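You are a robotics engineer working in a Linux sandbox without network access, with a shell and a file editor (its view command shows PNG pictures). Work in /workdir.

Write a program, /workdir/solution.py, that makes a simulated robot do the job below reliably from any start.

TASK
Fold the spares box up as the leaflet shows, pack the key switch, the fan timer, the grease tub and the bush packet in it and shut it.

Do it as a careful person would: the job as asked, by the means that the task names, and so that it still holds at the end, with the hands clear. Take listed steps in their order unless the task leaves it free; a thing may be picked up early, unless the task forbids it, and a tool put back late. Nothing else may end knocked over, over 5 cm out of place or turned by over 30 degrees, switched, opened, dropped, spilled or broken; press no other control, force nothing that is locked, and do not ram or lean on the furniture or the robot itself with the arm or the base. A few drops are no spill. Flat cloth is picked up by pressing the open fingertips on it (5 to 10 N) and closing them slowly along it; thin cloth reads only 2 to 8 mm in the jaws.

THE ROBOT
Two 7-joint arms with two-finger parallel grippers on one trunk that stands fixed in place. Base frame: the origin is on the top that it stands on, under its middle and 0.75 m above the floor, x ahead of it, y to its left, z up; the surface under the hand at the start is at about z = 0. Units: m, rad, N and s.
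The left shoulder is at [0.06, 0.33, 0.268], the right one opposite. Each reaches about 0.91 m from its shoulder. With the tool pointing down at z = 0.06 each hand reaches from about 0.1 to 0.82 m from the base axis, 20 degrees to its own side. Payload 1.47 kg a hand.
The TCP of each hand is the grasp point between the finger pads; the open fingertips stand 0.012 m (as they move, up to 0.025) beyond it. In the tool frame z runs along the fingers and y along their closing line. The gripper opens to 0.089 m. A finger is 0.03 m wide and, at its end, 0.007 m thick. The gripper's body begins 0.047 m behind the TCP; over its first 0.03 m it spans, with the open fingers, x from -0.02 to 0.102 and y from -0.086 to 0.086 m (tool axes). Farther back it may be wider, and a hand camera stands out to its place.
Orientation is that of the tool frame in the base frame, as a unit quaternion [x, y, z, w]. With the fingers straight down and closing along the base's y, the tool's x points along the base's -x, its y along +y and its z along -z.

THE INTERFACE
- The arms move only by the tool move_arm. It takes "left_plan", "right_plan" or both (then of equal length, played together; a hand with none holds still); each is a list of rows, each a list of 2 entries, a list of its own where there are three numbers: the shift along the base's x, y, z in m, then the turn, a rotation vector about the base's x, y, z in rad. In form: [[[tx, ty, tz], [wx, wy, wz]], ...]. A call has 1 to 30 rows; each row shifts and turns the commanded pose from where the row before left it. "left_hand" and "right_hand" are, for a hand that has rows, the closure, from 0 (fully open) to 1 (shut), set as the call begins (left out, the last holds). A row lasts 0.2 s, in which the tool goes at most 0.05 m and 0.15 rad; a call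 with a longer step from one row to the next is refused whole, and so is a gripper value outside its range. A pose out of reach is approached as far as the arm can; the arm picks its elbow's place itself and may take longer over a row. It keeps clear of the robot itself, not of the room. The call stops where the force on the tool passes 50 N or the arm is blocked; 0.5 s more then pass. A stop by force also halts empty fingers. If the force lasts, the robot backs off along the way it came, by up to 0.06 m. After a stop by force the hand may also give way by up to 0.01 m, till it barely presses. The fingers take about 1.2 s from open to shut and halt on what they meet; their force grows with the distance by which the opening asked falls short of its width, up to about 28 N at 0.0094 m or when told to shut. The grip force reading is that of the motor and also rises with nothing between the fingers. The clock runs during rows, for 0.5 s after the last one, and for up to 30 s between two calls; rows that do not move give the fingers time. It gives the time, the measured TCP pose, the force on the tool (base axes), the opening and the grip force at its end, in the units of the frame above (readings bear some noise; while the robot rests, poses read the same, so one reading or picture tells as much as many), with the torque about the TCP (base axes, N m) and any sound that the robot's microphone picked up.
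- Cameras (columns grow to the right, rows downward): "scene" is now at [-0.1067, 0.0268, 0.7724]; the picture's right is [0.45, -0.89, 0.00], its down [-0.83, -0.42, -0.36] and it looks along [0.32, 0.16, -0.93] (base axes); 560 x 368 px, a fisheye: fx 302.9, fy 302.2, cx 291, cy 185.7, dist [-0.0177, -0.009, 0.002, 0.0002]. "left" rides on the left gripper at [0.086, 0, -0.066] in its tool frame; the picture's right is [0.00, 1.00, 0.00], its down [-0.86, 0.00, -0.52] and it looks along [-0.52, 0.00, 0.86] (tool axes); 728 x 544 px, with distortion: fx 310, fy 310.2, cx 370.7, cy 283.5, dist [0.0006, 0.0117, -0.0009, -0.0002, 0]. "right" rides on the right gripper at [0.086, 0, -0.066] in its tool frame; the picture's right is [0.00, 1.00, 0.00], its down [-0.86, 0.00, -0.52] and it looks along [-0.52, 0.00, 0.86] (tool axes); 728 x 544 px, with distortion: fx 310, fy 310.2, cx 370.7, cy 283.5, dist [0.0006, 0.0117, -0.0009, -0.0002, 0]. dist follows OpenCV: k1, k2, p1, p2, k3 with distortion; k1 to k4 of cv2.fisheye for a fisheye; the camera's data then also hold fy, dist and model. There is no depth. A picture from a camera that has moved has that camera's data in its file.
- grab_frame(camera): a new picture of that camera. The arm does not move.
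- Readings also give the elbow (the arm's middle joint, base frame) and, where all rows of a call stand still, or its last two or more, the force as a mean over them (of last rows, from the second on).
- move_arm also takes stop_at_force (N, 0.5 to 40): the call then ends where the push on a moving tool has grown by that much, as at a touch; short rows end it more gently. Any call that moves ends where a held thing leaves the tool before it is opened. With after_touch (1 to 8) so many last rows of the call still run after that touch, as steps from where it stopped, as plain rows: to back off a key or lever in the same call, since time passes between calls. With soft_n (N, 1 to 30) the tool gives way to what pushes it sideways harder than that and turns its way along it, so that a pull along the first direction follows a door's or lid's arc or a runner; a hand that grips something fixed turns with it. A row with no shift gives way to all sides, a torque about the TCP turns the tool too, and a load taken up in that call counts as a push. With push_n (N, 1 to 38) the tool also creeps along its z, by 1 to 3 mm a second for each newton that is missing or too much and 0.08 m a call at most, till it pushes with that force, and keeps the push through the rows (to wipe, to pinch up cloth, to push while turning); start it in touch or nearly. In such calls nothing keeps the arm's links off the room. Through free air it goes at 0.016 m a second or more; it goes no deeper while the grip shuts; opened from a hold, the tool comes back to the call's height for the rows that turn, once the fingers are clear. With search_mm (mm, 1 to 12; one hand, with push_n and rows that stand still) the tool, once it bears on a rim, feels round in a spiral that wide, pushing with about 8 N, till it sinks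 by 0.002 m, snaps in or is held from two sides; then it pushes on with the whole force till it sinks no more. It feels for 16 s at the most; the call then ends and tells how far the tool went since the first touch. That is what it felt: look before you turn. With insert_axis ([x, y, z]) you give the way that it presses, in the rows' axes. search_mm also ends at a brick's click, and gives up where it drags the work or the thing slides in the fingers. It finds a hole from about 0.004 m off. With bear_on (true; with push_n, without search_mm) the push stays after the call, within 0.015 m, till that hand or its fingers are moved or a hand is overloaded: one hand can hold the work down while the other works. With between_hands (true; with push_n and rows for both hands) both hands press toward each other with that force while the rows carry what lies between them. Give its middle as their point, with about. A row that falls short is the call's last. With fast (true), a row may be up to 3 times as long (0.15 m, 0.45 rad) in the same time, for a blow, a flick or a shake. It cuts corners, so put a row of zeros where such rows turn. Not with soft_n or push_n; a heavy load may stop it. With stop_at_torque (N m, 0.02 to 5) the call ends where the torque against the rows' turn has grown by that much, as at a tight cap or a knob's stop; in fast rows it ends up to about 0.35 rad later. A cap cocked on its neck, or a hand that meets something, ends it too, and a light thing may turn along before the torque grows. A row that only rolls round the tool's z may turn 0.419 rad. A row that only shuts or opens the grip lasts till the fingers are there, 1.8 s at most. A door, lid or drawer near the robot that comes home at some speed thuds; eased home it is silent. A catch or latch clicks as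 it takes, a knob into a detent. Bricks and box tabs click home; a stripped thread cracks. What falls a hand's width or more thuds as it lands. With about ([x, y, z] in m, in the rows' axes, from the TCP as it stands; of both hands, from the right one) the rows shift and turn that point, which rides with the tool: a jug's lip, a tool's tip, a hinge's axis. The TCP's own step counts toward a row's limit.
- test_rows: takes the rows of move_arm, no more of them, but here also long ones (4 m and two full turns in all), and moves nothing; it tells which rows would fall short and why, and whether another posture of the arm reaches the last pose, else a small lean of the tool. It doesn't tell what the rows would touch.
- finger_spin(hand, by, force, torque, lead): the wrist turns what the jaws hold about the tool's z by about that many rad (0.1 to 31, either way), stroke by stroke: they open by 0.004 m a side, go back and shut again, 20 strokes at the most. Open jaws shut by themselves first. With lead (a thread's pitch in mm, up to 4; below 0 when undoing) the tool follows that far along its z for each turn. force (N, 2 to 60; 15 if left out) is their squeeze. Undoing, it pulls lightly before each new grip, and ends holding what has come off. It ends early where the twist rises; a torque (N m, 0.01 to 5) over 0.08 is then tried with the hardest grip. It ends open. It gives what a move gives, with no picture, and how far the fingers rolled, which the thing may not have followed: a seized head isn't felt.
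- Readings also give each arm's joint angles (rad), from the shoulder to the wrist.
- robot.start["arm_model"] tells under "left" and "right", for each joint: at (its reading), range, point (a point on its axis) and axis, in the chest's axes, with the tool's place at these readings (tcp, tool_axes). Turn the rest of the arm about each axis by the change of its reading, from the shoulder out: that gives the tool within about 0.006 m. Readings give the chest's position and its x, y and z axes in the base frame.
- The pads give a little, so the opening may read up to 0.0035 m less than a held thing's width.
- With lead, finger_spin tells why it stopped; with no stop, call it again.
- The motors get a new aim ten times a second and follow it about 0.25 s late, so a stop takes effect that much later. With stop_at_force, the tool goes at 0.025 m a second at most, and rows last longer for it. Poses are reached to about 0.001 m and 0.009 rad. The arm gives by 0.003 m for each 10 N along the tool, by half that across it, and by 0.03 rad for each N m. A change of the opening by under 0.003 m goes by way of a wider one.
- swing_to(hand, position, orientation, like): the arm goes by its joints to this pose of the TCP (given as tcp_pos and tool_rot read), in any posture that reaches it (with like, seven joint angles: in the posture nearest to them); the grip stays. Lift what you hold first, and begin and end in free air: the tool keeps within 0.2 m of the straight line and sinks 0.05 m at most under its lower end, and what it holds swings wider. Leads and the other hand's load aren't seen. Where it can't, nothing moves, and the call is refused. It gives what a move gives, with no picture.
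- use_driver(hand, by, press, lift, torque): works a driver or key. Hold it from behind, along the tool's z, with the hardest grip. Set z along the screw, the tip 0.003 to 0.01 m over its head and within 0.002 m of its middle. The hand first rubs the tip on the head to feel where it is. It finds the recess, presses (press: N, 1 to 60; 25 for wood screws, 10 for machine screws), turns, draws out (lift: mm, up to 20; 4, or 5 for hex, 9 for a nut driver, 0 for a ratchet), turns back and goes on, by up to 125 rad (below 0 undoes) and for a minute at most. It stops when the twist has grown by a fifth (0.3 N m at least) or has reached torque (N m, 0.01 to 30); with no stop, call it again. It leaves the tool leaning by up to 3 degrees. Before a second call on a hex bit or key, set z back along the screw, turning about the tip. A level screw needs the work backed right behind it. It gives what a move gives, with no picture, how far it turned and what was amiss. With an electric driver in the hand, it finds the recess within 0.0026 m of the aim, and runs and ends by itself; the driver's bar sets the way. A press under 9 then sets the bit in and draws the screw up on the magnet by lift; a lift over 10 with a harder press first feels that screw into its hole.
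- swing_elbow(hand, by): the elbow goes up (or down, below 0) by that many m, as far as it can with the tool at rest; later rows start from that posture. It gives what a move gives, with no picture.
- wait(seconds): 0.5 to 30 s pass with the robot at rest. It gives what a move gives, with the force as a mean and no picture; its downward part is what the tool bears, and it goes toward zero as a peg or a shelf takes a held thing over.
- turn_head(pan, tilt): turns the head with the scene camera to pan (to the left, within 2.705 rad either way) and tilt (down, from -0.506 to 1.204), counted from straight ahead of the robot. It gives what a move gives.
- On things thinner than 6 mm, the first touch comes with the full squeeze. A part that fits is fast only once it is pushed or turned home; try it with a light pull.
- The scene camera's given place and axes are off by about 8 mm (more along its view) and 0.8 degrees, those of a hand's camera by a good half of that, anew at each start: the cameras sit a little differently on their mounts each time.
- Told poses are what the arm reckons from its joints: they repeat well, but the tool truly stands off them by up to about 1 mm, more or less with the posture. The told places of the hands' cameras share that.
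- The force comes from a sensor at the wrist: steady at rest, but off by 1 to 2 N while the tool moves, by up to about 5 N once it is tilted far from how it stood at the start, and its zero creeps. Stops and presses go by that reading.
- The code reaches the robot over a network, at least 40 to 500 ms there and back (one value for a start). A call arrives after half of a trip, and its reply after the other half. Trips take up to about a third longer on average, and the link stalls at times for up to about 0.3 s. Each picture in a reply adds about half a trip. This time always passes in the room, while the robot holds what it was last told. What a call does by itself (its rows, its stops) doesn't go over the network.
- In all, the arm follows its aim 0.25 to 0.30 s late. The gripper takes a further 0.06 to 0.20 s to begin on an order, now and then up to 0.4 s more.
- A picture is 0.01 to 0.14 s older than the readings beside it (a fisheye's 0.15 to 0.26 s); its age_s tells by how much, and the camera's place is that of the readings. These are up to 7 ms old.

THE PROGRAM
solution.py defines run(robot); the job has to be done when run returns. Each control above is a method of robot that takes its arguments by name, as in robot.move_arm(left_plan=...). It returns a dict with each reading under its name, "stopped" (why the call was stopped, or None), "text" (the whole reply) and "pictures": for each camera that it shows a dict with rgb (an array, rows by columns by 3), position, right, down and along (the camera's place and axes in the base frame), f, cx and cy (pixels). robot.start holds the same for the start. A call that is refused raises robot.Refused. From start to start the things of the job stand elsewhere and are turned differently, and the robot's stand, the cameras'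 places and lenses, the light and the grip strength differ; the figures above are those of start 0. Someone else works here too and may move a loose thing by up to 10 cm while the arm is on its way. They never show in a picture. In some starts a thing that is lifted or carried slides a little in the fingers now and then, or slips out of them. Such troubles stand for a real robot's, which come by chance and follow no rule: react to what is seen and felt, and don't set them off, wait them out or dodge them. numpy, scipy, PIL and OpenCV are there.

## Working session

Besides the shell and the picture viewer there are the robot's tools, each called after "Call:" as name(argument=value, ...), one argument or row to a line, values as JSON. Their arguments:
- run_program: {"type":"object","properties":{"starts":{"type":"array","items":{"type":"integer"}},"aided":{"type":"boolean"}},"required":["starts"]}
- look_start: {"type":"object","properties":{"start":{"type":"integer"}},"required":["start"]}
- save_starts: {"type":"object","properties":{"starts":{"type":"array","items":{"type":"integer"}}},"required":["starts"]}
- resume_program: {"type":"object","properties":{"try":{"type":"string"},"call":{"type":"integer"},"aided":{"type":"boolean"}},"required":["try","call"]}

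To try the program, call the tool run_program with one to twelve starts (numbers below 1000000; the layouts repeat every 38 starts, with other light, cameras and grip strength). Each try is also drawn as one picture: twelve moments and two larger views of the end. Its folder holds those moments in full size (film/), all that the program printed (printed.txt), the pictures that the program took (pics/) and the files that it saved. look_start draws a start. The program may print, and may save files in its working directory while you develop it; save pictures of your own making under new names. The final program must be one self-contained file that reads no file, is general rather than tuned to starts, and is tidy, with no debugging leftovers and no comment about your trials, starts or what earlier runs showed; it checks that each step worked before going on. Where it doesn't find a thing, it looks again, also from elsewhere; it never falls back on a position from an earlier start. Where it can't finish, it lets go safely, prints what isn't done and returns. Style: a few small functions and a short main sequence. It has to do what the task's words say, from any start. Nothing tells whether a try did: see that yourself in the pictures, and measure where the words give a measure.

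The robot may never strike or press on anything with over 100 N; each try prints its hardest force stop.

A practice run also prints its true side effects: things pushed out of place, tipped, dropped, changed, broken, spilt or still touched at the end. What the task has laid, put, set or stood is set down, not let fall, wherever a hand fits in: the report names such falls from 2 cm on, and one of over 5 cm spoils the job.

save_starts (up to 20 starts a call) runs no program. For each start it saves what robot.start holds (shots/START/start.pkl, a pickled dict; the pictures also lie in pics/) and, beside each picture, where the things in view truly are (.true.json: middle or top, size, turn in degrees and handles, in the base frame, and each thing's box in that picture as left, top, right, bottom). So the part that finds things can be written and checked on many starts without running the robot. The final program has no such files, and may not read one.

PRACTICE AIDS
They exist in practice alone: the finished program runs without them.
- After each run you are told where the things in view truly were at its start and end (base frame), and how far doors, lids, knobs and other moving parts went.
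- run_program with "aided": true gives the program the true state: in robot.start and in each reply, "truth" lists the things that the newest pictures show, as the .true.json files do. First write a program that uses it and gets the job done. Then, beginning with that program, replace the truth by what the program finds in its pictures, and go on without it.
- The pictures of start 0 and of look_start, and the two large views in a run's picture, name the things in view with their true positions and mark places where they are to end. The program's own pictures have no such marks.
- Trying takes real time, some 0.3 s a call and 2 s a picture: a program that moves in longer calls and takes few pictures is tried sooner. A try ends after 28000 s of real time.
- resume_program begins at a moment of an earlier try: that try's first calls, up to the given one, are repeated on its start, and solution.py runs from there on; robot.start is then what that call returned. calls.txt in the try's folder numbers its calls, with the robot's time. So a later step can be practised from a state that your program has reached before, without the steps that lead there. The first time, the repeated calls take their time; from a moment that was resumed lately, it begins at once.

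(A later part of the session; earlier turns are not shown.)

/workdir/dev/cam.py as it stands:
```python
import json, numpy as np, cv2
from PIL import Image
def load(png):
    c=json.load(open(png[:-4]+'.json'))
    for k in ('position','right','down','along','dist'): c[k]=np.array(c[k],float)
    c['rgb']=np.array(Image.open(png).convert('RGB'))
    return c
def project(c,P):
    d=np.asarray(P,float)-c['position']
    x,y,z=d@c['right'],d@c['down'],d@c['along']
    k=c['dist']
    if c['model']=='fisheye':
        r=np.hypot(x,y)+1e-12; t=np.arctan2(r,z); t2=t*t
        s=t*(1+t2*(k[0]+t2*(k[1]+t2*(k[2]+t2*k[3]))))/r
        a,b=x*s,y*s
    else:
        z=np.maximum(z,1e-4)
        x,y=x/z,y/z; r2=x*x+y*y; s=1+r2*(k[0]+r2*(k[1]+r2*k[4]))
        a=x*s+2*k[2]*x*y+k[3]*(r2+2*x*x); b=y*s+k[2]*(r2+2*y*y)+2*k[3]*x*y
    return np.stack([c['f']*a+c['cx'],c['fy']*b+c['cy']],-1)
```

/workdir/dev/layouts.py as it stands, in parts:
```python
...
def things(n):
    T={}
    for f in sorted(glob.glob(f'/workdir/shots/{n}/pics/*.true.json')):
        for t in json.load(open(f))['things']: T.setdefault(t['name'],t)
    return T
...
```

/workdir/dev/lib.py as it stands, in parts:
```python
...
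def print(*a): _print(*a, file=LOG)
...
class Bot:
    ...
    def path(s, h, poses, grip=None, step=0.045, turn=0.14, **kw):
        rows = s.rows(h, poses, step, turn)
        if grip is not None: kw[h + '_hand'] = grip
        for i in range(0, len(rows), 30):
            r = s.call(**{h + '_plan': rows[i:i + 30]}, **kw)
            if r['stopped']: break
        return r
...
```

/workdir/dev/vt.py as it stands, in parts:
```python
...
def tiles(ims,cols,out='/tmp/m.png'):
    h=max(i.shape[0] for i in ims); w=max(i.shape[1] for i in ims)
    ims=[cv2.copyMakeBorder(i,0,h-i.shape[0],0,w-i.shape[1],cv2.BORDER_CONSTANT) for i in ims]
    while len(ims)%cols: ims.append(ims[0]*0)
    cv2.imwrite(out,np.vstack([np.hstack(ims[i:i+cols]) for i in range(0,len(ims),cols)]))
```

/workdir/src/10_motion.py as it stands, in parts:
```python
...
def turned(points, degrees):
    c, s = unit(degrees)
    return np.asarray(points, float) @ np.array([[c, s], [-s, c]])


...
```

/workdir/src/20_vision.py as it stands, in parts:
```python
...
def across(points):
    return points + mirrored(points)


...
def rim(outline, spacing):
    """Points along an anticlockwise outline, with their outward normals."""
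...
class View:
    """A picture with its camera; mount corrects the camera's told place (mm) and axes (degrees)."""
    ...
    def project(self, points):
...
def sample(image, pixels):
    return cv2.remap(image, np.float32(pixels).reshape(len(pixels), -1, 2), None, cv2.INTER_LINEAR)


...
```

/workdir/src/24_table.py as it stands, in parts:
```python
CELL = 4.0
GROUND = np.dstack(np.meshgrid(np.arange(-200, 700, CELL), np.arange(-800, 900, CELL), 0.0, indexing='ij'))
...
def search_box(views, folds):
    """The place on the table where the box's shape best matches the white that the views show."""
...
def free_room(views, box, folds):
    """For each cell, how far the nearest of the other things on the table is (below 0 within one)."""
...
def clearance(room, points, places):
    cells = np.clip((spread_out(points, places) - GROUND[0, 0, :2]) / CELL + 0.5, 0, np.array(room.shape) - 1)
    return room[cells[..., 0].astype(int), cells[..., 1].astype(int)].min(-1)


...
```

Call:
run_program(
  starts=[2,21,22,5],
  aided=true,
)

```text
start 2: the program ran to its end; ended at 505 s after 277 calls; force stops 3, the hardest at 50 N; side effects: none; picture: runs/039_start2/film.png
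truly, at the start (base frame, m): spares box middle [0.274, -0.196, 0.002], turned 178.0 degrees; key switch middle [0.286, 0.229, 0.022], turned -137.0 degrees; spares box inside top [0.274, -0.197, 0.003], turned 178.0 degrees; fan timer middle [0.358, 0.173, 0.024], turned -137.0 degrees; grease tub middle [0.291, 0.105, 0.022], turned -137.0 degrees; bush packet middle [0.218, 0.159, 0.019], turned -47.0 degrees; spares tray middle [0.294, 0.168, 0.007], turned -137.0 degrees; fan vane middle [0.442, -0.05, 0.655], turned 0.0 degrees; spares box inner wall middle [0.28, -0.05, 0.002], turned to 0.0 degrees (shut 90.0, open 0.0); spares box wall top middle [0.279, -0.075, 0.002], turned to -0.0 degrees (shut 90.0, open 0.0); fan vane middle [0.442, -0.12, 0.655], turned 0.0 degrees; spares box front wall middle [0.278, -0.101, 0.002], turned to -0.0 degrees (shut 90.0, open 0.0); fan vane middle [0.442, 0.02, 0.655], turned 0.0 degrees; spares box left front ear middle [0.387, -0.104, 0.002], turned to -0.0 degrees (shut 90.0, open 0.0); rim cap middle [0.442, 0.09, 0.645], turned -90.0 degrees; fan vane middle [0.442, -0.19, 0.655], turned 0.0 degrees
truly, at the end (base frame, m): spares box middle [0.299, -0.169, 0.002], turned -179.0 degrees; key switch middle [0.286, 0.229, 0.022], turned -137.0 degrees; spares box inside top [0.299, -0.171, 0.003], turned -179.0 degrees; fan timer middle [0.358, 0.173, 0.024], turned -137.0 degrees; grease tub middle [0.291, 0.104, 0.022], turned -137.0 degrees; bush packet middle [0.218, 0.159, 0.019], turned -47.0 degrees; spares box left front ear middle [0.357, -0.096, 0.027], turned to 83.2 degrees (shut 90.0, open 0.0); spares box right front ear middle [0.237, -0.098, 0.026], turned to 80.6 degrees (shut 90.0, open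 0.0); spares box right back ear middle [0.237, -0.244, 0.026], turned to 78.3 degrees (shut 90.0, open 0.0); spares box left back ear middle [0.364, -0.24, 0.026], turned to 81.4 degrees (shut 90.0, open 0.0); spares box left side middle [0.387, -0.167, 0.024], turned to 84.5 degrees (shut 90.0, open 0.0); spares box right side middle [0.21, -0.171, 0.024], turned to 85.4 degrees (shut 90.0, open 0.0); spares box lid middle [0.303, -0.352, 0.002], turned to -0.0 degrees (shut 90.0, open 0.0); spares box front wall middle [0.296, -0.075, 0.002], turned to 0.1 degrees (shut 90.0, open 0.0); spares box back wall middle [0.301, -0.263, 0.002], turned to 0.0 degrees (shut 90.0, open 0.0); spares box wall top middle [0.296, -0.049, 0.002], turned to -0.0 degrees (shut 90.0, open 0.0)
truly, parts that move: spares box inner wall turns from 90 (shut) to 0 (open) degrees: 0 at the start, 0 to 0 on the way, -0 at the end; spares box wall top turns from 90 (shut) to 0 (open) degrees: -0 at the start, -0 to -0 on the way, -0 at the end; spares box front wall turns from 90 (shut) to 0 (open) degrees: -0 at the start, -0 to 0.2 on the way, 0.1 at the end; spares box left front ear turns from 90 (shut) to 0 (open) degrees: -0 at the start, -37.2 to 148.2 on the way, 83.2 at the end; spares box right front ear turns from 90 (shut) to 0 (open) degrees: -0 at the start, -43.5 to 143.2 on the way, 80.6 at the end; spares box left side turns from 90 (shut) to 0 (open) degrees: 0 at the start, 0 to 149.2 on the way, 84.5 at the end; spares box right side turns from 90 (shut) to 0 (open) degrees: 0 at the start, 0 to 150.3 on the way, 85.4 at the end; spares box back wall turns from 90 (shut) to 0 (open) degrees: -0 at the start, -0.1 to 0.3 on the way, 0 at the end
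Not done: the front wall could not be folded

start 21: the program ran to its end; ended at 393 s after 185 calls; force stops 0; side effects: none; picture: runs/039_start21/film.png
truly, at the start (base frame, m): spares box middle [0.225, 0.11, 0.002], turned -132.0 degrees; key switch middle [0.238, 0.579, 0.022], turned -173.0 degrees; spares box inside top [0.226, 0.109, 0.003], turned -132.0 degrees; fan timer middle [0.264, 0.492, 0.024], turned -173.0 degrees; grease tub middle [0.17, 0.476, 0.022], turned -173.0 degrees; bush packet middle [0.142, 0.563, 0.019], turned -83.0 degrees; box leaflet middle [0.579, 0.194, 0.133], turned -82.0 degrees; spares box left lid wing middle [0.429, 0.059, 0.003], turned to -0.0 degrees (shut 90.0, open 0.0); spares box lid flap middle [0.423, -0.069, 0.004], turned to 0.0 degrees (shut 90.0, open 0.0); spares box lid middle [0.361, -0.013, 0.003], turned to 0.4 degrees (shut 90.0, open 0.0); spares box left back ear middle [0.367, 0.128, 0.002], turned to -0.0 degrees (shut 90.0, open 0.0); rim cap middle [0.442, 0.025, 0.645], turned -90.0 degrees; rim cap middle [0.442, 0.07, 0.645], turned -90.0 degrees; rim cap middle [0.442, -0.02, 0.645], turned -90.0 degrees; spares box back wall middle [0.295, 0.047, 0.002], turned to 0.3 degrees (shut 90.0, open 0.0); spinner nut middle [0.522, 0.125, 0.649], turned -90.0 degrees
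truly, at the end (base frame, m): spares box middle [0.277, 0.184, 0.002], turned -176.0 degrees; key switch middle [0.238, 0.579, 0.022], turned -173.0 degrees; spares box inside top [0.277, 0.182, 0.003], turned -176.0 degrees; fan timer middle [0.264, 0.492, 0.024], turned -173.0 degrees; grease tub middle [0.17, 0.476, 0.022], turned -173.0 degrees; bush packet middle [0.142, 0.563, 0.019], turned -83.0 degrees; spares box back wall middle [0.284, 0.09, 0.002], turned to -0.0 degrees (shut 90.0, open 0.0); spares box lid middle [0.291, 0.001, 0.002], turned to -0.0 degrees (shut 90.0, open 0.0); spares box right back ear middle [0.175, 0.083, 0.002], turned to 0.7 degrees (shut 90.0, open 0.0); spares box left back ear middle [0.393, 0.099, 0.002], turned to 0.7 degrees (shut 90.0, open 0.0); spares box right lid wing middle [0.192, -0.009, 0.002], turned to 0.7 degrees (shut 90.0, open 0.0); spares box left lid wing middle [0.39, 0.006, 0.002], turned to 0.5 degrees (shut 90.0, open 0.0); spares box right side middle [0.168, 0.176, 0.002], turned to 0.5 degrees (shut 90.0, open 0.0); spares box inner wall middle [0.266, 0.329, 0.002], turned to -0.0 degrees (shut 90.0, open 0.0); spares box left side middle [0.386, 0.192, 0.002], turned to 0.5 degrees (shut 90.0, open 0.0); spares box wall top middle [0.268, 0.304, 0.002], turned to -0.0 degrees (shut 90.0, open 0.0)
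truly, parts that move: spares box left lid wing turns from 90 (shut) to 0 (open) degrees: -0 at the start, -0 to 0.5 on the way, 0.5 at the end; spares box lid flap turns from 90 (shut) to 0 (open) degrees: 0 at the start, 0 to 0.7 on the way, 0.6 at the end; spares box lid turns from 90 (shut) to 0 (open) degrees: 0.4 at the start, 0 to 1 on the way, -0 at the end; spares box left back ear turns from 90 (shut) to 0 (open) degrees: -0 at the start, -0 to 0.8 on the way, 0.7 at the end; spares box back wall turns from 90 (shut) to 0 (open) degrees: 0.3 at the start, -0 to 0.3 on the way, -0 at the end; spares box right back ear turns from 90 (shut) to 0 (open) degrees: -0 at the start, -0 to 0.8 on the way, 0.7 at the end; spares box right lid wing turns from 90 (shut) to 0 (open) degrees: -0 at the start, -0 to 0.7 on the way, 0.7 at the end; spares box left side turns from 90 (shut) to 0 (open) degrees: 0 at the start, 0 to 0.6 on the way, 0.5 at the end
Not done: the blank could not be slid to a free place

start 22: the program ran to its end; ended at 371 s after 187 calls; force stops 0; side effects: none; picture: runs/039_start22/film.png
truly, at the start (base frame, m): spares box middle [0.228, -0.14, 0.002], turned 114.0 degrees; key switch middle [0.256, 0.132, 0.022], turned 94.0 degrees; spares box inside top [0.227, -0.14, 0.003], turned 114.0 degrees; fan timer middle [0.168, 0.111, 0.024], turned 94.0 degrees; grease tub middle [0.156, 0.206, 0.022], turned 94.0 degrees; bush packet middle [0.245, 0.229, 0.019], turned -176.0 degrees; box leaflet middle [0.54, -0.076, 0.133], turned -88.0 degrees; spares box inner wall middle [0.361, -0.08, 0.002], turned to 0.0 degrees (shut 90.0, open 0.0); spares box wall top middle [0.338, -0.09, 0.002], turned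 to -0.0 degrees (shut 90.0, open 0.0); spares box left front ear middle [0.361, -0.199, 0.002], turned to -0.0 degrees (shut 90.0, open 0.0); spares box front wall middle [0.314, -0.101, 0.002], turned to -0.0 degrees (shut 90.0, open 0.0); fan head tray middle [0.51, -0.07, 0.645], turned -90.0 degrees; spares box right front ear middle [0.271, 0.0, 0.002], turned to -0.0 degrees (shut 90.0, open 0.0); spares tray middle [0.204, 0.164, 0.007], turned 94.0 degrees; spares box left side middle [0.273, -0.239, 0.002], turned to 0.0 degrees (shut 90.0, open 0.0); fan vane middle [0.392, -0.07, 0.655], turned 0.0 degrees
truly, at the end (base frame, m): spares box middle [0.27, -0.142, 0.002], turned 139.0 degrees; key switch middle [0.256, 0.132, 0.022], turned 94.0 degrees; spares box inside top [0.269, -0.143, 0.003], turned 139.0 degrees; fan timer middle [0.168, 0.111, 0.024], turned 94.0 degrees; grease tub middle [0.156, 0.206, 0.022], turned 94.0 degrees; bush packet middle [0.245, 0.229, 0.019], turned -176.0 degrees; spares box front wall middle [0.331, -0.07, 0.002], turned to 0.0 degrees (shut 90.0, open 0.0); spares box right side middle [0.187, -0.071, 0.002], turned to 0.1 degrees (shut 90.0, open 0.0); spares box back wall middle [0.209, -0.213, 0.002], turned to 0.0 degrees (shut 90.0, open 0.0); spares box wall top middle [0.348, -0.05, 0.002], turned to -0.0 degrees (shut 90.0, open 0.0); spares box right front ear middle [0.25, 0.003, 0.002], turned to 0.0 degrees (shut 90.0, open 0.0); spares box left side middle [0.353, -0.213, 0.002], turned to 0.1 degrees (shut 90.0, open 0.0); spares box inner wall middle [0.365, -0.031, 0.002], turned to -0.0 degrees (shut 90.0, open 0.0); spares box right back ear middle [0.126, -0.142, 0.002], turned to 0.1 degrees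 (shut 90.0, open 0.0); spares box left front ear middle [0.416, -0.139, 0.002], turned to 0.0 degrees (shut 90.0, open 0.0); spares box left back ear middle [0.292, -0.284, 0.002], turned to 0.2 degrees (shut 90.0, open 0.0)
truly, parts that move: spares box inner wall turns from 90 (shut) to 0 (open) degrees: 0 at the start, 0 to 0 on the way, -0 at the end; spares box wall top turns from 90 (shut) to 0 (open) degrees: -0 at the start, -0 to -0 on the way, -0 at the end; spares box left front ear turns from 90 (shut) to 0 (open) degrees: -0 at the start, -0 to -0 on the way, 0 at the end; spares box front wall turns from 90 (shut) to 0 (open) degrees: -0 at the start, -0 to -0 on the way, 0 at the end; spares box right front ear turns from 90 (shut) to 0 (open) degrees: -0 at the start, -0 to -0 on the way, 0 at the end; spares box left side turns from 90 (shut) to 0 (open) degrees: 0 at the start, 0 to 0.1 on the way, 0.1 at the end; spares box right side turns from 90 (shut) to 0 (open) degrees: 0 at the start, 0 to 0.1 on the way, 0.1 at the end; spares box back wall turns from 90 (shut) to 0 (open) degrees: -0 at the start, -0 to -0 on the way, 0 at the end
Not done: the blank could not be slid to a free place

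start 5: the program ran to its end; ended at 372 s after 185 calls; force stops 0; side effects: none; picture: runs/039_start5/film.png
truly, at the start (base frame, m): spares box middle [0.232, -0.153, 0.002], turned 97.0 degrees; key switch middle [0.275, 0.174, 0.022], turned 161.0 degrees; spares box inside top [0.231, -0.153, 0.003], turned 97.0 degrees; fan timer middle [0.26, 0.084, 0.024], turned 161.0 degrees; grease tub middle [0.168, 0.11, 0.022], turned 161.0 degrees; bush packet middle [0.181, 0.201, 0.019], turned -109.0 degrees; spares box inner wall middle [0.377, -0.135, 0.002], turned to 0.0 degrees (shut 90.0, open 0.0); spares box wall top middle [0.352, -0.138, 0.002], turned to -0.0 degrees (shut 90.0, open 0.0); spares box front wall middle [0.326, -0.141, 0.002], turned to -0.0 degrees (shut 90.0, open 0.0); box leaflet middle [0.601, -0.04, 0.133], turned -85.0 degrees; spares box right front ear middle [0.315, -0.033, 0.002], turned to -0.0 degrees (shut 90.0, open 0.0); fan vane middle [0.442, -0.09, 0.655], turned 0.0 degrees; spares box left front ear middle [0.342, -0.249, 0.002], turned to -0.0 degrees (shut 90.0, open 0.0); fan vane middle [0.442, -0.16, 0.655], turned 0.0 degrees; rim cap middle [0.442, -0.23, 0.645], turned -90.0 degrees; fan vane middle [0.442, -0.02, 0.655], turned 0.0 degrees
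truly, at the end (base frame, m): spares box middle [0.304, -0.156, 0.002], turned 135.0 degrees; key switch middle [0.275, 0.175, 0.022], turned 161.0 degrees; spares box inside top [0.303, -0.157, 0.003], turned 135.0 degrees; fan timer middle [0.26, 0.085, 0.024], turned 161.0 degrees; grease tub middle [0.168, 0.11, 0.022], turned 161.0 degrees; bush packet middle [0.181, 0.201, 0.019], turned -109.0 degrees; spares box back wall middle [0.238, -0.223, 0.002], turned to 0.0 degrees (shut 90.0, open 0.0); spares box front wall middle [0.371, -0.088, 0.002], turned to 0.0 degrees (shut 90.0, open 0.0); spares box right side middle [0.227, -0.079, 0.002], turned to 0.2 degrees (shut 90.0, open 0.0); spares box left side middle [0.382, -0.232, 0.002], turned to 0.2 degrees (shut 90.0, open 0.0); spares box wall top middle [0.389, -0.07, 0.002], turned to 0.0 degrees (shut 90.0, open 0.0); spares box right back ear middle [0.161, -0.146, 0.002], turned to 0.2 degrees (shut 90.0, open 0.0); spares box left back ear middle [0.316, -0.299, 0.002], turned to 0.2 degrees (shut 90.0, open 0.0); spares box right front ear middle [0.295, -0.01, 0.002], turned to 0.2 degrees (shut 90.0, open 0.0); spares box inner wall middle [0.407, -0.052, 0.002], turned to -0.0 degrees (shut 90.0, open 0.0); spares box left front ear middle [0.45, -0.163, 0.002], turned to -0.0 degrees (shut 90.0, open 0.0)
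truly, parts that move: spares box inner wall turns from 90 (shut) to 0 (open) degrees: 0 at the start, 0 to 0 on the way, -0 at the end; spares box wall top turns from 90 (shut) to 0 (open) degrees: -0 at the start, -0 to -0 on the way, 0 at the end; spares box front wall turns from 90 (shut) to 0 (open) degrees: -0 at the start, -0 to -0 on the way, 0 at the end; spares box right front ear turns from 90 (shut) to 0 (open) degrees: -0 at the start, -0 to 0.3 on the way, 0.2 at the end; spares box left front ear turns from 90 (shut) to 0 (open) degrees: -0 at the start, -0 to -0 on the way, -0 at the end; spares box right side turns from 90 (shut) to 0 (open) degrees: 0 at the start, 0 to 0.2 on the way, 0.2 at the end; spares box left side turns from 90 (shut) to 0 (open) degrees: 0 at the start, 0 to 0.2 on the way, 0.2 at the end; spares box back wall turns from 90 (shut) to 0 (open) degrees: -0 at the start, -0 to 0.1 on the way, 0 at the end
Not done: the blank could not be slid to a free place
```

```bash
cd /workdir; grep -v '\] pressed \[\|scan' runs/039_start2/log.txt | cut -c1-190
```

```text
[19] survey [ 272. -196.   -3.] [ 274. -196.   -2.]
[19] slide [ 305. -165.    0.] right (0, 0) 120 49 40.6
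[24]   fit q=97 [ 271.4 -196.4   -2.9] err [-2.6 -0.4 -0.9]
[30] press -8.5 [ 0.6 -1.5  7.5]
[32] slid [-2.1 -2.6  8.1]
[33]   > stopped in row 3 (right hand): the held thing left the tool; the commanded pose is now the measured one
[35]   fit q=97 [ 292.7 -175.    -3.4] err [-3.3 -1.  -0.4]
[35] slide [ 305. -165.    0.] right (0, -95) 90 49 40.6
[38]   fit q=98 [ 293.  -173.7   -3.4] err [-3.   0.3 -0.4]
[44] press -8.4 [-0.7  2.7  7.3]
[46] slid [-2.4 -1.8  7.5]
[47]   > stopped in row 3 (right hand): the held thing left the tool; the commanded pose is now the measured one
[49]   fit q=98 [ 300.5 -168.    -2.3] err [-2.5 -0.  -0.3]
[62] calibrate right [-2.   2.1 -3.7 -0.  -1.6 -0.6] [ 303.5 -168.1   -2.2] [ 303. -168.   -2.] 96.8
[74] calibrate left [-8.8  2.8 -2.6 -4.8 -2.1  0.3] [ 301.7 -168.6   -2.3] [ 303. -168.   -2.] 96.7
[78]   fit q=95 [ 302.5 -168.6   -1.9] err [-0.5 -0.6  0.1]
[78] == far side t=126
[85] bear [-4.6 -1.2 34.2] [ 257.  -211.8    3.   -46.9   -0.9   -0.6]
[89] edge 0.4 1.2 [ 5.  -2.4  2.2] 7.5 [0. 0.]
[90] lifted [7.7 2.2 3.8]
[95] held 149.4 168.5 [ 1.9  4.3 15.2]
[100]   fit q=93 [ 300.8 -168.1   -0.9] err [-1.2 -0.1  0.1] FS=86/86 FFE=-16/-16 FBE=-18/-16
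[100] == near side t=168
[107] bear [-3.2  5.9 34.3] [ 336.7 -119.     4.6   69.5   14.6    3.1]
[111] edge 0.7 -1.4 [-14.2   2.6   8.4] 3.0 [0. 0.]
[112] lifted [-13.4  -7.   12.6]
[117] held 152.5 153.3 [-2.7 -2.1  6.8]
[122]   fit q=88 [ 301.8 -168.5   -0.1] err [-1.2 -0.5 -0.1] FS=86/86 NS=85/87 FFE=-16/-16 NFE=-19/-20 FBE=-17/-16 NBE=-17/-20
[122] == near back ear t=210
[125] pinch 2.9 [0.  0.3 0. ]
[126] ear [ 0.8 -0.5  0.1] [12.9  0.5] False
[133]   fit q=80 [ 301.3 -165.    -0.5] err [-0.7 -0.   0.5] FS=86/86 NS=84/85 FFE=-16/-16 NFE=-21/-20 FBE=-17/-16 NBE=82/79
[133] == far back ear t=235
[136] pinch 2.9 [ 0.   0.3 -0.3]
[137] ear [-0.2 -0.4 -0.2] [ 0. -5.] False
[143]   fit q=81 [ 299.9 -163.9    0.2] err [-1.1 -0.9  0.2] FS=84/84 NS=84/85 FFE=-16/-16 NFE=-20/-20 FBE=81/82 NBE=81/79
[143] == far front ear t=256
[146] pinch 2.9 [0.4 0.3 0. ]
[147] ear [-0.6  0.6 -0.2] [0. 5.] False
[153]   fit q=82 [ 299.4 -166.    -0.2] err [-0.6 -1.  -0.2] FS=85/85 NS=84/85 FFE=82/84 NFE=-20/-20 FBE=80/82 NBE=81/78
[153] == near front ear t=278
[156] pinch 2.9 [ 0.2 -0.3 -0.1]
[157] ear [ 0.3  0.5 -0.4] [ 0. 20.] True
[163]   fit q=85 [ 297.4 -170.5    1.1] err [-0.6 -0.5  0.1] FS=85/85 NS=86/86 FFE=81/83 NFE=81/81 FBE=81/82 NBE=81/78
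[163] == front wall t=301
[164]   > stopped in row 13 (left hand): the force on the tool passed its limit at 50 N (the readings are from after the stop); the commanded pose is now the measured one
[165]   > stopped in row 6 (left hand): the force on the tool passed its limit at 50 N (the readings are from after the stop); the commanded pose is now the measured one
[172] bear [-4.7  0.1 29.8] [ 299.4 -226.5    3.6    1.3    0.   -22.3]
[176] rolled [-0.1  0.3 -0.3]
[177] topped [-0.1  0.3  0. ] 41.0
[179] jaws 36 49 [-0.2  0.3 -0.3]
[180] jaws 36 49 [-0.2  0.3 -0.2]
[181] jaws 35 49 [ 0.   0.2 -0.2]
[182] jaws 35 41 [-0.2  0.3 -0.2]
[183] jaws 38 32 [-0.3  0.2 -0.1]
[184] jaws 43 24 [-0.2  0.3 -0.3]
[185] jaws 48 18 [-0.2  0.3 -0.2]
[187] pinch 0 0.0 [ 0.   0.4 -0.2]
[188] pinch 0 0.0 [-0.1  0.3 -0.3]
[189] pinch 0 0.0 [-0.2  0.4 -0.1]
[190] pinch 5 4.0 [-0.2  0.3 -0.1]
[191] pinch 8.5 7.9 [-0.2  0.2 -0.2]
[192] pinch 12 12.1 [-0.2  0.3 -0.1]
[193] pinch 36 36.1 [-0.2  0.3 -0.1]
[197] seated [-0.3  0.3  0.1] 25.0
[201]   fit q=62 [ 298.5 -169.6    1. ] err [ 0.5 -0.6 -0. ] FS=87/85 NS=84/85 FFE=90/83 NFE=90/81 FBE=81/82 NBE=81/78 FW=16/0 WT=90/-0 IW=90
[201]   fit q=62 [ 298.5 -169.6    1. ] err [ 0.5 -0.6 -0. ] FS=87/85 NS=84/85 FFE=90/83 NFE=90/81 FBE=81/82 NBE=81/78 FW=16/0 WT=90/-0 IW=90
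[201] == front wall t=367
[208] bear [-3.5 -0.7 28.4] [ 300.7 -225.3    3.5    0.7    0.1  -22.1]
[212] edge 13.0 7.4 [-0.3  0.2 -0.1] 11.0 [0. 0.]
[213] lifted [-0.3  0.3 -0.3]
[215] rolled [-0.4  0.2  0.1]
[216] topped [-0.3  0.   0. ] 41.0
[218] jaws 36 49 [-0.4  0.2  0. ]
[219] jaws 36 49 [-0.3  0.1 -0.2]
[220] jaws 35 49 [-0.2  0.2 -0.1]
[221] jaws 35 41 [-0.1  0.3  0. ]
[222] jaws 38 32 [-0.2  0.2 -0.1]
[223] jaws 43 24 [-0.2  0.3 -0.1]
[224] jaws 48 18 [-0.1  0.2  0. ]
[226] pinch 0 0.0 [-0.3  0.3 -0.2]
[227] pinch 0 0.0 [-0.2  0.2 -0.3]
[228] pinch 0 0.0 [-0.3  0.2 -0.2]
[229] pinch 5 4.0 [-0.2  0.2 -0.2]
[230] pinch 8.5 7.9 [-0.3  0.3 -0.2]
[231] pinch 12 12.1 [-0.3  0.1 -0.1]
[232] pinch 36 36.1 [-0.3  0.3 -0.1]
[236] seated [-0.4  0.3 -0.1] 24.8
[240]   fit q=69 [ 298.1 -169.8    1.2] err [ 0.1 -0.8  0.2] FS=85/85 NS=85/85 FFE=90/83 NFE=90/81 FBE=80/82 NBE=81/78 FW=6/0 WT=90/-0 IW=90
[240]   fit q=69 [ 298.1 -169.8    1.2] err [ 0.1 -0.8  0.2] FS=85/85 NS=85/85 FFE=90/83 NFE=90/81 FBE=80/82 NBE=81/78 FW=7/0 WT=90/-0 IW=90
[240] == front wall t=435
[241]   > stopped in row 13 (left hand): the force on the tool passed its limit at 50 N (the readings are from after the stop); the commanded pose is now the measured one
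[248] bear [-8.3 -1.6 37.2] [ 300.8 -226.3    3.2    1.2    0.2  -22.1]
[252] rolled [-0.4  0.3 -0.3]
[253] topped [-0.3  0.  -0.2] 41.3
[255] jaws 36 49 [-0.3  0.1 -0.3]
[256] jaws 36 49 [-0.2  0.3 -0.4]
[257] jaws 35 49 [-0.2  0.2 -0.4]
[258] jaws 35 41 [-0.2  0.2  0. ]
[259] jaws 38 32 [-0.3  0.2 -0.3]
[260] jaws 43 24 [-0.1  0.3 -0.2]
[261] jaws 48 18 [-0.2  0.2 -0.3]
[263] pinch 0 0.0 [-0.3  0.1 -0.2]
[264] pinch 0 0.0 [-0.3  0.1 -0.3]
[265] pinch 0 0.0 [-0.2  0.1 -0.4]
[266] pinch 5 4.0 [-0.2  0.1 -0.4]
[267] pinch 8.5 7.9 [-0.2  0.2 -0.4]
[268] pinch 12 12.1 [-0.2  0.1 -0.4]
[269] pinch 36 36.1 [-0.2  0.2 -0.3]
[273] seated [-0.4  0.1 -0.4] 24.9
[277]   fit q=70 [ 298.8 -169.6    1.1] err [-0.2 -0.6  0.1] FS=86/84 NS=84/85 FFE=90/83 NFE=90/81 FBE=80/81 NBE=81/78 FW=16/0 WT=90/-0 IW=90
[277]   fit q=68 [ 298.8 -169.6    1.1] err [-0.2 -0.6  0.1] FS=86/84 NS=84/85 FFE=90/83 NFE=90/81 FBE=80/81 NBE=81/78 FW=16/0 WT=90/-0 IW=90
[277] NOT DONE the front wall could not be folded
```

```bash
cd /workdir; for s in 22 5 21; do echo $s; grep -v 'held thing left' runs/039_start$s/log.txt | cut -c1-150 | head -22; done
```

```text
22
[19] survey [ 228. -140.  -66.] [ 228. -140.  -66.]
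[19] slide [ 265. -120.    0.] right (0, 0) 120 49 27.4
[23]   fit q=96 [ 227.6 -129.1  -65.6] err [-0.4 10.9  0.4]
[29] press -8.6 [ 0.5 -0.1  7.3]
[31] slid [-2.4  0.3  9.1]
[34]   fit q=7 [ 259.6 -110.5    8.5] err [21.6 35.5 69.5]
[34]   fit q=83 [ 229.1 -140.6  -60.9] err [-8.9  5.4  0.1]
[34] slide [ 265. -120.    0.] right (0, 0) 120 49 28.0
[37]   fit q=92 [ 236.4 -135.   -61. ] err [-1.6 11.   0. ]
[43] press -7.5 [-0.3  0.   6.3]
[44] slid [0.1 0.6 1.4]
[46]   fit q=5 [ 264.6 -106.6    8.3] err [26.6 39.4 69.3]
[46]   fit q=83 [ 236.4 -135.3  -60.8] err [-1.6 10.7  0.2]
[46] slide [ 265. -120.    0.] right (0, 0) 120 49 24.0
[49]   fit q=92 [ 236.7 -135.   -60.8] err [-1.3 11.   0.2]
[55] press -8.2 [-0.4  0.   7.5]
[57] slid [-2.1  1.1  6.9]
[60]   fit q=3 [ 265.8 -110.2    5.3] err [15.8 39.8 61.3]
[60]   fit q=86 [ 241.4 -144.5  -55.8] err [-8.6  5.5  0.2]
[60] slide [ 265. -120.    0.] right (0, 0) 120 49 24.0
[63]   fit q=90 [ 248.1 -138.8  -55.9] err [-1.9 11.2  0.1]
[69] press -8.4 [-1.2 -0.7  8. ]
5
[17] survey [ 232. -156.  -81.] [ 232. -153.  -83.]
[17] slide [ 300. -155.   -5.] right (0, 0) 120 49 5.9
[21]   fit q=86 [ 230.1 -158.6  -82.9] err [-1.9 -5.6  0.1]
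[27] press -8.3 [-1.9 -1.9  9.5]
[29] slid [-1.6 -3.4  9.5]
[32]   fit q=8 [ 299.4 -154.3    2. ] err [32.4 18.7 72. ]
[32]   fit q=85 [ 272.1 -176.9  -70.1] err [ 5.1 -3.9 -0.1]
[32] slide [ 300. -155.   -5.] right (0, 0) 120 49 5.9
[35]   fit q=89 [ 265.  -179.3  -70.2] err [-2.  -6.3 -0.2]
[41] press -8.3 [ 1.2 -2.   5.6]
[43] slid [ 0.4 -3.   7.1]
[45]   fit q=3 [ 300.2 -163.4    0.6] err [23.2  9.6 66.6]
[45]   fit q=87 [ 282.8 -176.9  -66.1] err [ 5.8 -3.9 -0.1]
[45] slide [ 300. -155.   -5.] right (0, 0) 120 49 5.9
[48]   fit q=87 [ 275.7 -179.2  -66.1] err [-1.3 -6.2 -0.1]
[54] press -8.0 [-0.8 -1.4  6.3]
[56] slid [-0.9 -3.1  8.3]
[59]   fit q=3 [ 300.8 -145.4   -6.1] err [13.8 19.6 53.9]
[59]   fit q=88 [ 292.  -169.   -60.1] err [ 5.  -4.  -0.1]
[59] slide [ 300. -155.   -5.] right (0, 0) 120 49 5.9
[62]   fit q=85 [ 285.9 -171.6  -60.2] err [-1.1 -6.6 -0.2]
[68] press -7.9 [-0.9 -1.   7. ]
21
[18] survey [220. 112.  48.] [225. 110.  48.]
[18] slide [285. 180.   0.] right (0, -95) 60 49 -24.0
[22]   fit q=93 [223.6 108.   47.7] err [-1.4 -2.  -0.3]
[28] press -8.4 [ 0.2 -1.8  6.6]
[30] slid [-1.7  2.   5.3]
[33]   fit q=6 [287.5 168.8   1.2] err [ 52.5  42.8 -38.8]
[33]   fit q=93 [231.5 124.6  40.1] err [-3.5 -1.4  0.1]
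[33] slide [285. 180.   0.] left (0, -95) -90 49 -28.0
[38]   fit q=97 [233.8 129.8  39.6] err [-1.2  3.8 -0.4]
[44] press -8.5 [-0.1  0.2  7. ]
[47] slid [-3.2  2.8  9.2]
[50]   fit q=8 [291.  178.4   3.2] err [ 47.   32.4 -18.8]
[50]   fit q=96 [244.6 149.2  21.3] err [ 0.6  3.2 -0.7]
[50] slide [285. 180.   0.] right (0, -95) 60 49 -17.7
[54]   fit q=92 [241.7 144.8  21.7] err [-2.3 -1.2 -0.3]
[60] press -8.7 [-1.1  0.5  5.7]
[63] slid [-2.5  1.7  6.1]
[66]   fit q=14 [266.5 187.9   6.8] err [ 12.5   1.9 -12.2]
[66]   fit q=97 [252.4 183.6  19.2] err [-1.6 -2.4  0.2]
[66] slide [285. 180.   0.] right (0, -95) 120 49 8.4
[69]   fit q=93 [256.  182.9  19.1] err [ 2.  -3.1  0.1]
[75] press -8.7 [-0.8  0.1  5.5]
```

```bash
cd /workdir; cat dev/t_survey.py dev/layouts.py | cut -c1-200
```

```text
import sys; sys.path.insert(0,'/workdir/dev')
from vt import *
ims=[]
ZONE=np.vstack([BLANK,[(175,35),(175,55),(-175,40),(-10,205),(10,205)]])
for d in sorted(glob.glob('/workdir/runs/037_*')):
    fs=[f for f in sorted(glob.glob(d+'/pics/*.png')) if '/000' not in f]
    V=[View(load(f),np.zeros(6)) for f in fs]; hands=[v for v in V if v.camera['model']!='fisheye']
    t=time.time(); b=search_box(V,{}); t1=time.time(); room=free_room(hands,b,{}); goal=best_place(room,ZONE,305)
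    b[2]=(b[2]+180)%360-180; path=slide_path(room,b,goal); 
    print(d[-7:],open(d+'/log.txt').readline().strip(),b,goal,clearance(room,ZONE,goal),'path',clearance(room,BLANK,path)[[0,-1]],clearance(room,BLANK,path).min(),round(t1-t,1),round(time.time()-t1,1)
    im=np.ascontiguousarray(sample(V[4].camera['rgb'],V[4].project(GROUND))[...,::-1]); im[(room<0)&(room>-8)]=(0,0,255)
    for p in path[::8]:
        m=footprint(p,{},GROUND[0,0,:2],room.shape).astype(np.uint8); cv2.drawContours(im,cv2.findContours(m,0,1)[0],-1,(0,255,0) if np.allclose(p,goal) else (255,200,0),1)
    ims.append(im[::-1,::-1])
tiles(ims,4)
import json, glob, numpy as np, cv2
def things(n):
    T={}
    for f in sorted(glob.glob(f'/workdir/shots/{n}/pics/*.true.json')):
        for t in json.load(open(f))['things']: T.setdefault(t['name'],t)
    return T
HALF=[(0,-167),(30,-167),(32,-170),(61,-170),(63,-167),(81,-167),(84,-117),(88,-117),(89,-127),(119,-127),(129,-107),(131,-69),(131,69),(129,100),(119,120.5),(89,120.5),(84,122),(105,128),(118,150),(1
OUT=np.array(HALF+[(-u,v) for u,v in HALF[::-1]])/1000
def rot(a): a=np.radians(a); return np.array([[np.cos(a),-np.sin(a)],[np.sin(a),np.cos(a)]])
if __name__=='__main__':
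    S=230; tiles=[]
    for n in range(38):
        T=things(n); im=np.full((int(.8*S),int(1.5*S),3),255,np.uint8)
        P=lambda p: np.round(np.stack([(0.8-np.asarray(p)[...,1])*S,(0.68-np.asarray(p)[...,0])*S],-1)).astype(np.int32)
        def rect(t,c):
            s=np.array(t['size'][:2])/2; q=np.array([[1,1],[1,-1],[-1,-1],[-1,1]])*s@rot(t['yaw']).T+t['centre'][:2]
            cv2.polylines(im,[P(q)],True,c,1)
        if n in (0,2): print({k:(t.get('centre'),t.get('size'),t.get('yaw')) for k,t in T.items() if 'spares box' not in k})
        for k,t in T.items():
            if k=='spares box': cv2.fillPoly(im,[P(OUT@rot(t['yaw']).T+t['centre'][:2])],(200,200,200)); rect(t,(0,0,0))
            elif 'spares box' not in k and 'size' in t and 'centre' in t and t['centre'][2]<0.3: rect(t,(0,140,0) if 'tray' in k else (200,0,0))
        for c,r in (((.06,.33),.063),((.06,-.33),.063),((0,0),.03)): cv2.circle(im,tuple(P(c).tolist()),int(r*S),(0,0,200),1)
        cv2.putText(im,str(n),(3,14),0,0.5,(0,0,0)); cv2.rectangle(im,(0,0),(im.shape[1]-1,im.shape[0]-1),(0,0,0))
        tiles.append(im)
    tiles+= [tiles[0]*0]*2
    cv2.imwrite('/tmp/m.png',np.vstack([np.hstack(tiles[i:i+5]) for i in range(0,40,5)]))
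```

```bash
cd /workdir
cat > dev/t_room.py <<'EOF'
import sys; sys.path.insert(0,'/workdir/dev')
from vt import *
from layouts import things
ims=[]
def survey_files(d):
    fs=[f for f in sorted(glob.glob(d+'/pics/*.png')) if '/000' not in f]; return fs[:7]
for d in sorted(glob.glob('/workdir/runs/037_*'))+['/workdir/runs/039_start2']:
    n=int(d.split('start')[1])%38; T=things(n)
    V=[View(load(f),np.zeros(6)) for f in survey_files(d)]; hands=[v for v in V if v.camera['model']!='fisheye']
    b=search_box(V,{}); room=free_room(hands,b,{})
    im=np.ascontiguousarray(sample(V[4].camera['rgb'],V[4].project(GROUND))[...,::-1]); im[(room<0)&(room>-5)]=(0,0,255)
    t=T.get('spares tray'); txt=''
    if t:
        P=turned(rim(across([(100,-100),(100,100)]),5)[0],t['yaw'])+np.array(t['centre'][:2])*1000
        r=clearance(room,[(0,0)],np.c_[P,P[:,0]*0]); front=(P[:,0]>130)&(np.abs(P[:,1])<480)
        txt=f'{r[front].min():.0f}..{r[front].max():.0f}' if front.any() else ''
        for p in P: im[tuple(np.int32((p-GROUND[0,0,:2])/CELL+.5))]=(0,255,255)
    print(n,txt,t and t['size'])
    ims.append(cv2.resize(im[::-1,::-1][20:190,40:380],None,fx=1.4,fy=1.4))
tiles(ims,3)
EOF
python3 dev/t_room.py; python3 - <<'EOF'
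import sys; sys.path.insert(0,'/workdir/dev')
from layouts import things
print([(n,round(things(n)['spares box']['yaw']%360-180)) for n in range(38)])
EOF
grep -l push_n dev/e*.py dev/lib.py; grep -n 'drag' dev/*.py | cut -c1-200 | head
```

```text
1 4..24 [0.2, 0.2, 0.013]
5  None
16 -24..38 [0.2, 0.2, 0.013]
21  None
22 -20..11 [0.2, 0.2, 0.013]
27 -28..28 [0.2, 0.2, 0.013]
31 -8..14 [0.2, 0.2, 0.013]
37 10..16 [0.2, 0.2, 0.013]
2 -30..16 [0.2, 0.2, 0.013]
[(0, -13), (1, -20), (2, -2), (3, -38), (4, -42), (5, -83), (6, -53), (7, 80), (8, -19), (9, 125), (10, 35), (11, 62), (12, 16), (13, 4), (14, 76), (15, 77), (16, 97), (17, 70), (18, -69), (19, -77), (20, 5), (21, 48), (22, -66), (23, 118), (24, -59), (25, 142), (26, 119), (27, 95), (28, 5), (29, 92), (30, -16), (31, 61), (32, 72), (33, -31), (34, 102), (35, -32), (36, 78), (37, 150)]
dev/e1.py
dev/e2.py
dev/e7.py
dev/lib.py
dev/e1.py:19:    # drag the blank
dev/e1.py:25:    b.go('right', p + [0.05, 0.03, 0], Rz(13) @ R, step=0.01, push_n=5); b.show('dragged')
dev/e5.py:7:    drag(arms, box, A([295, -188, 0.]), RIGHT, 0)
```

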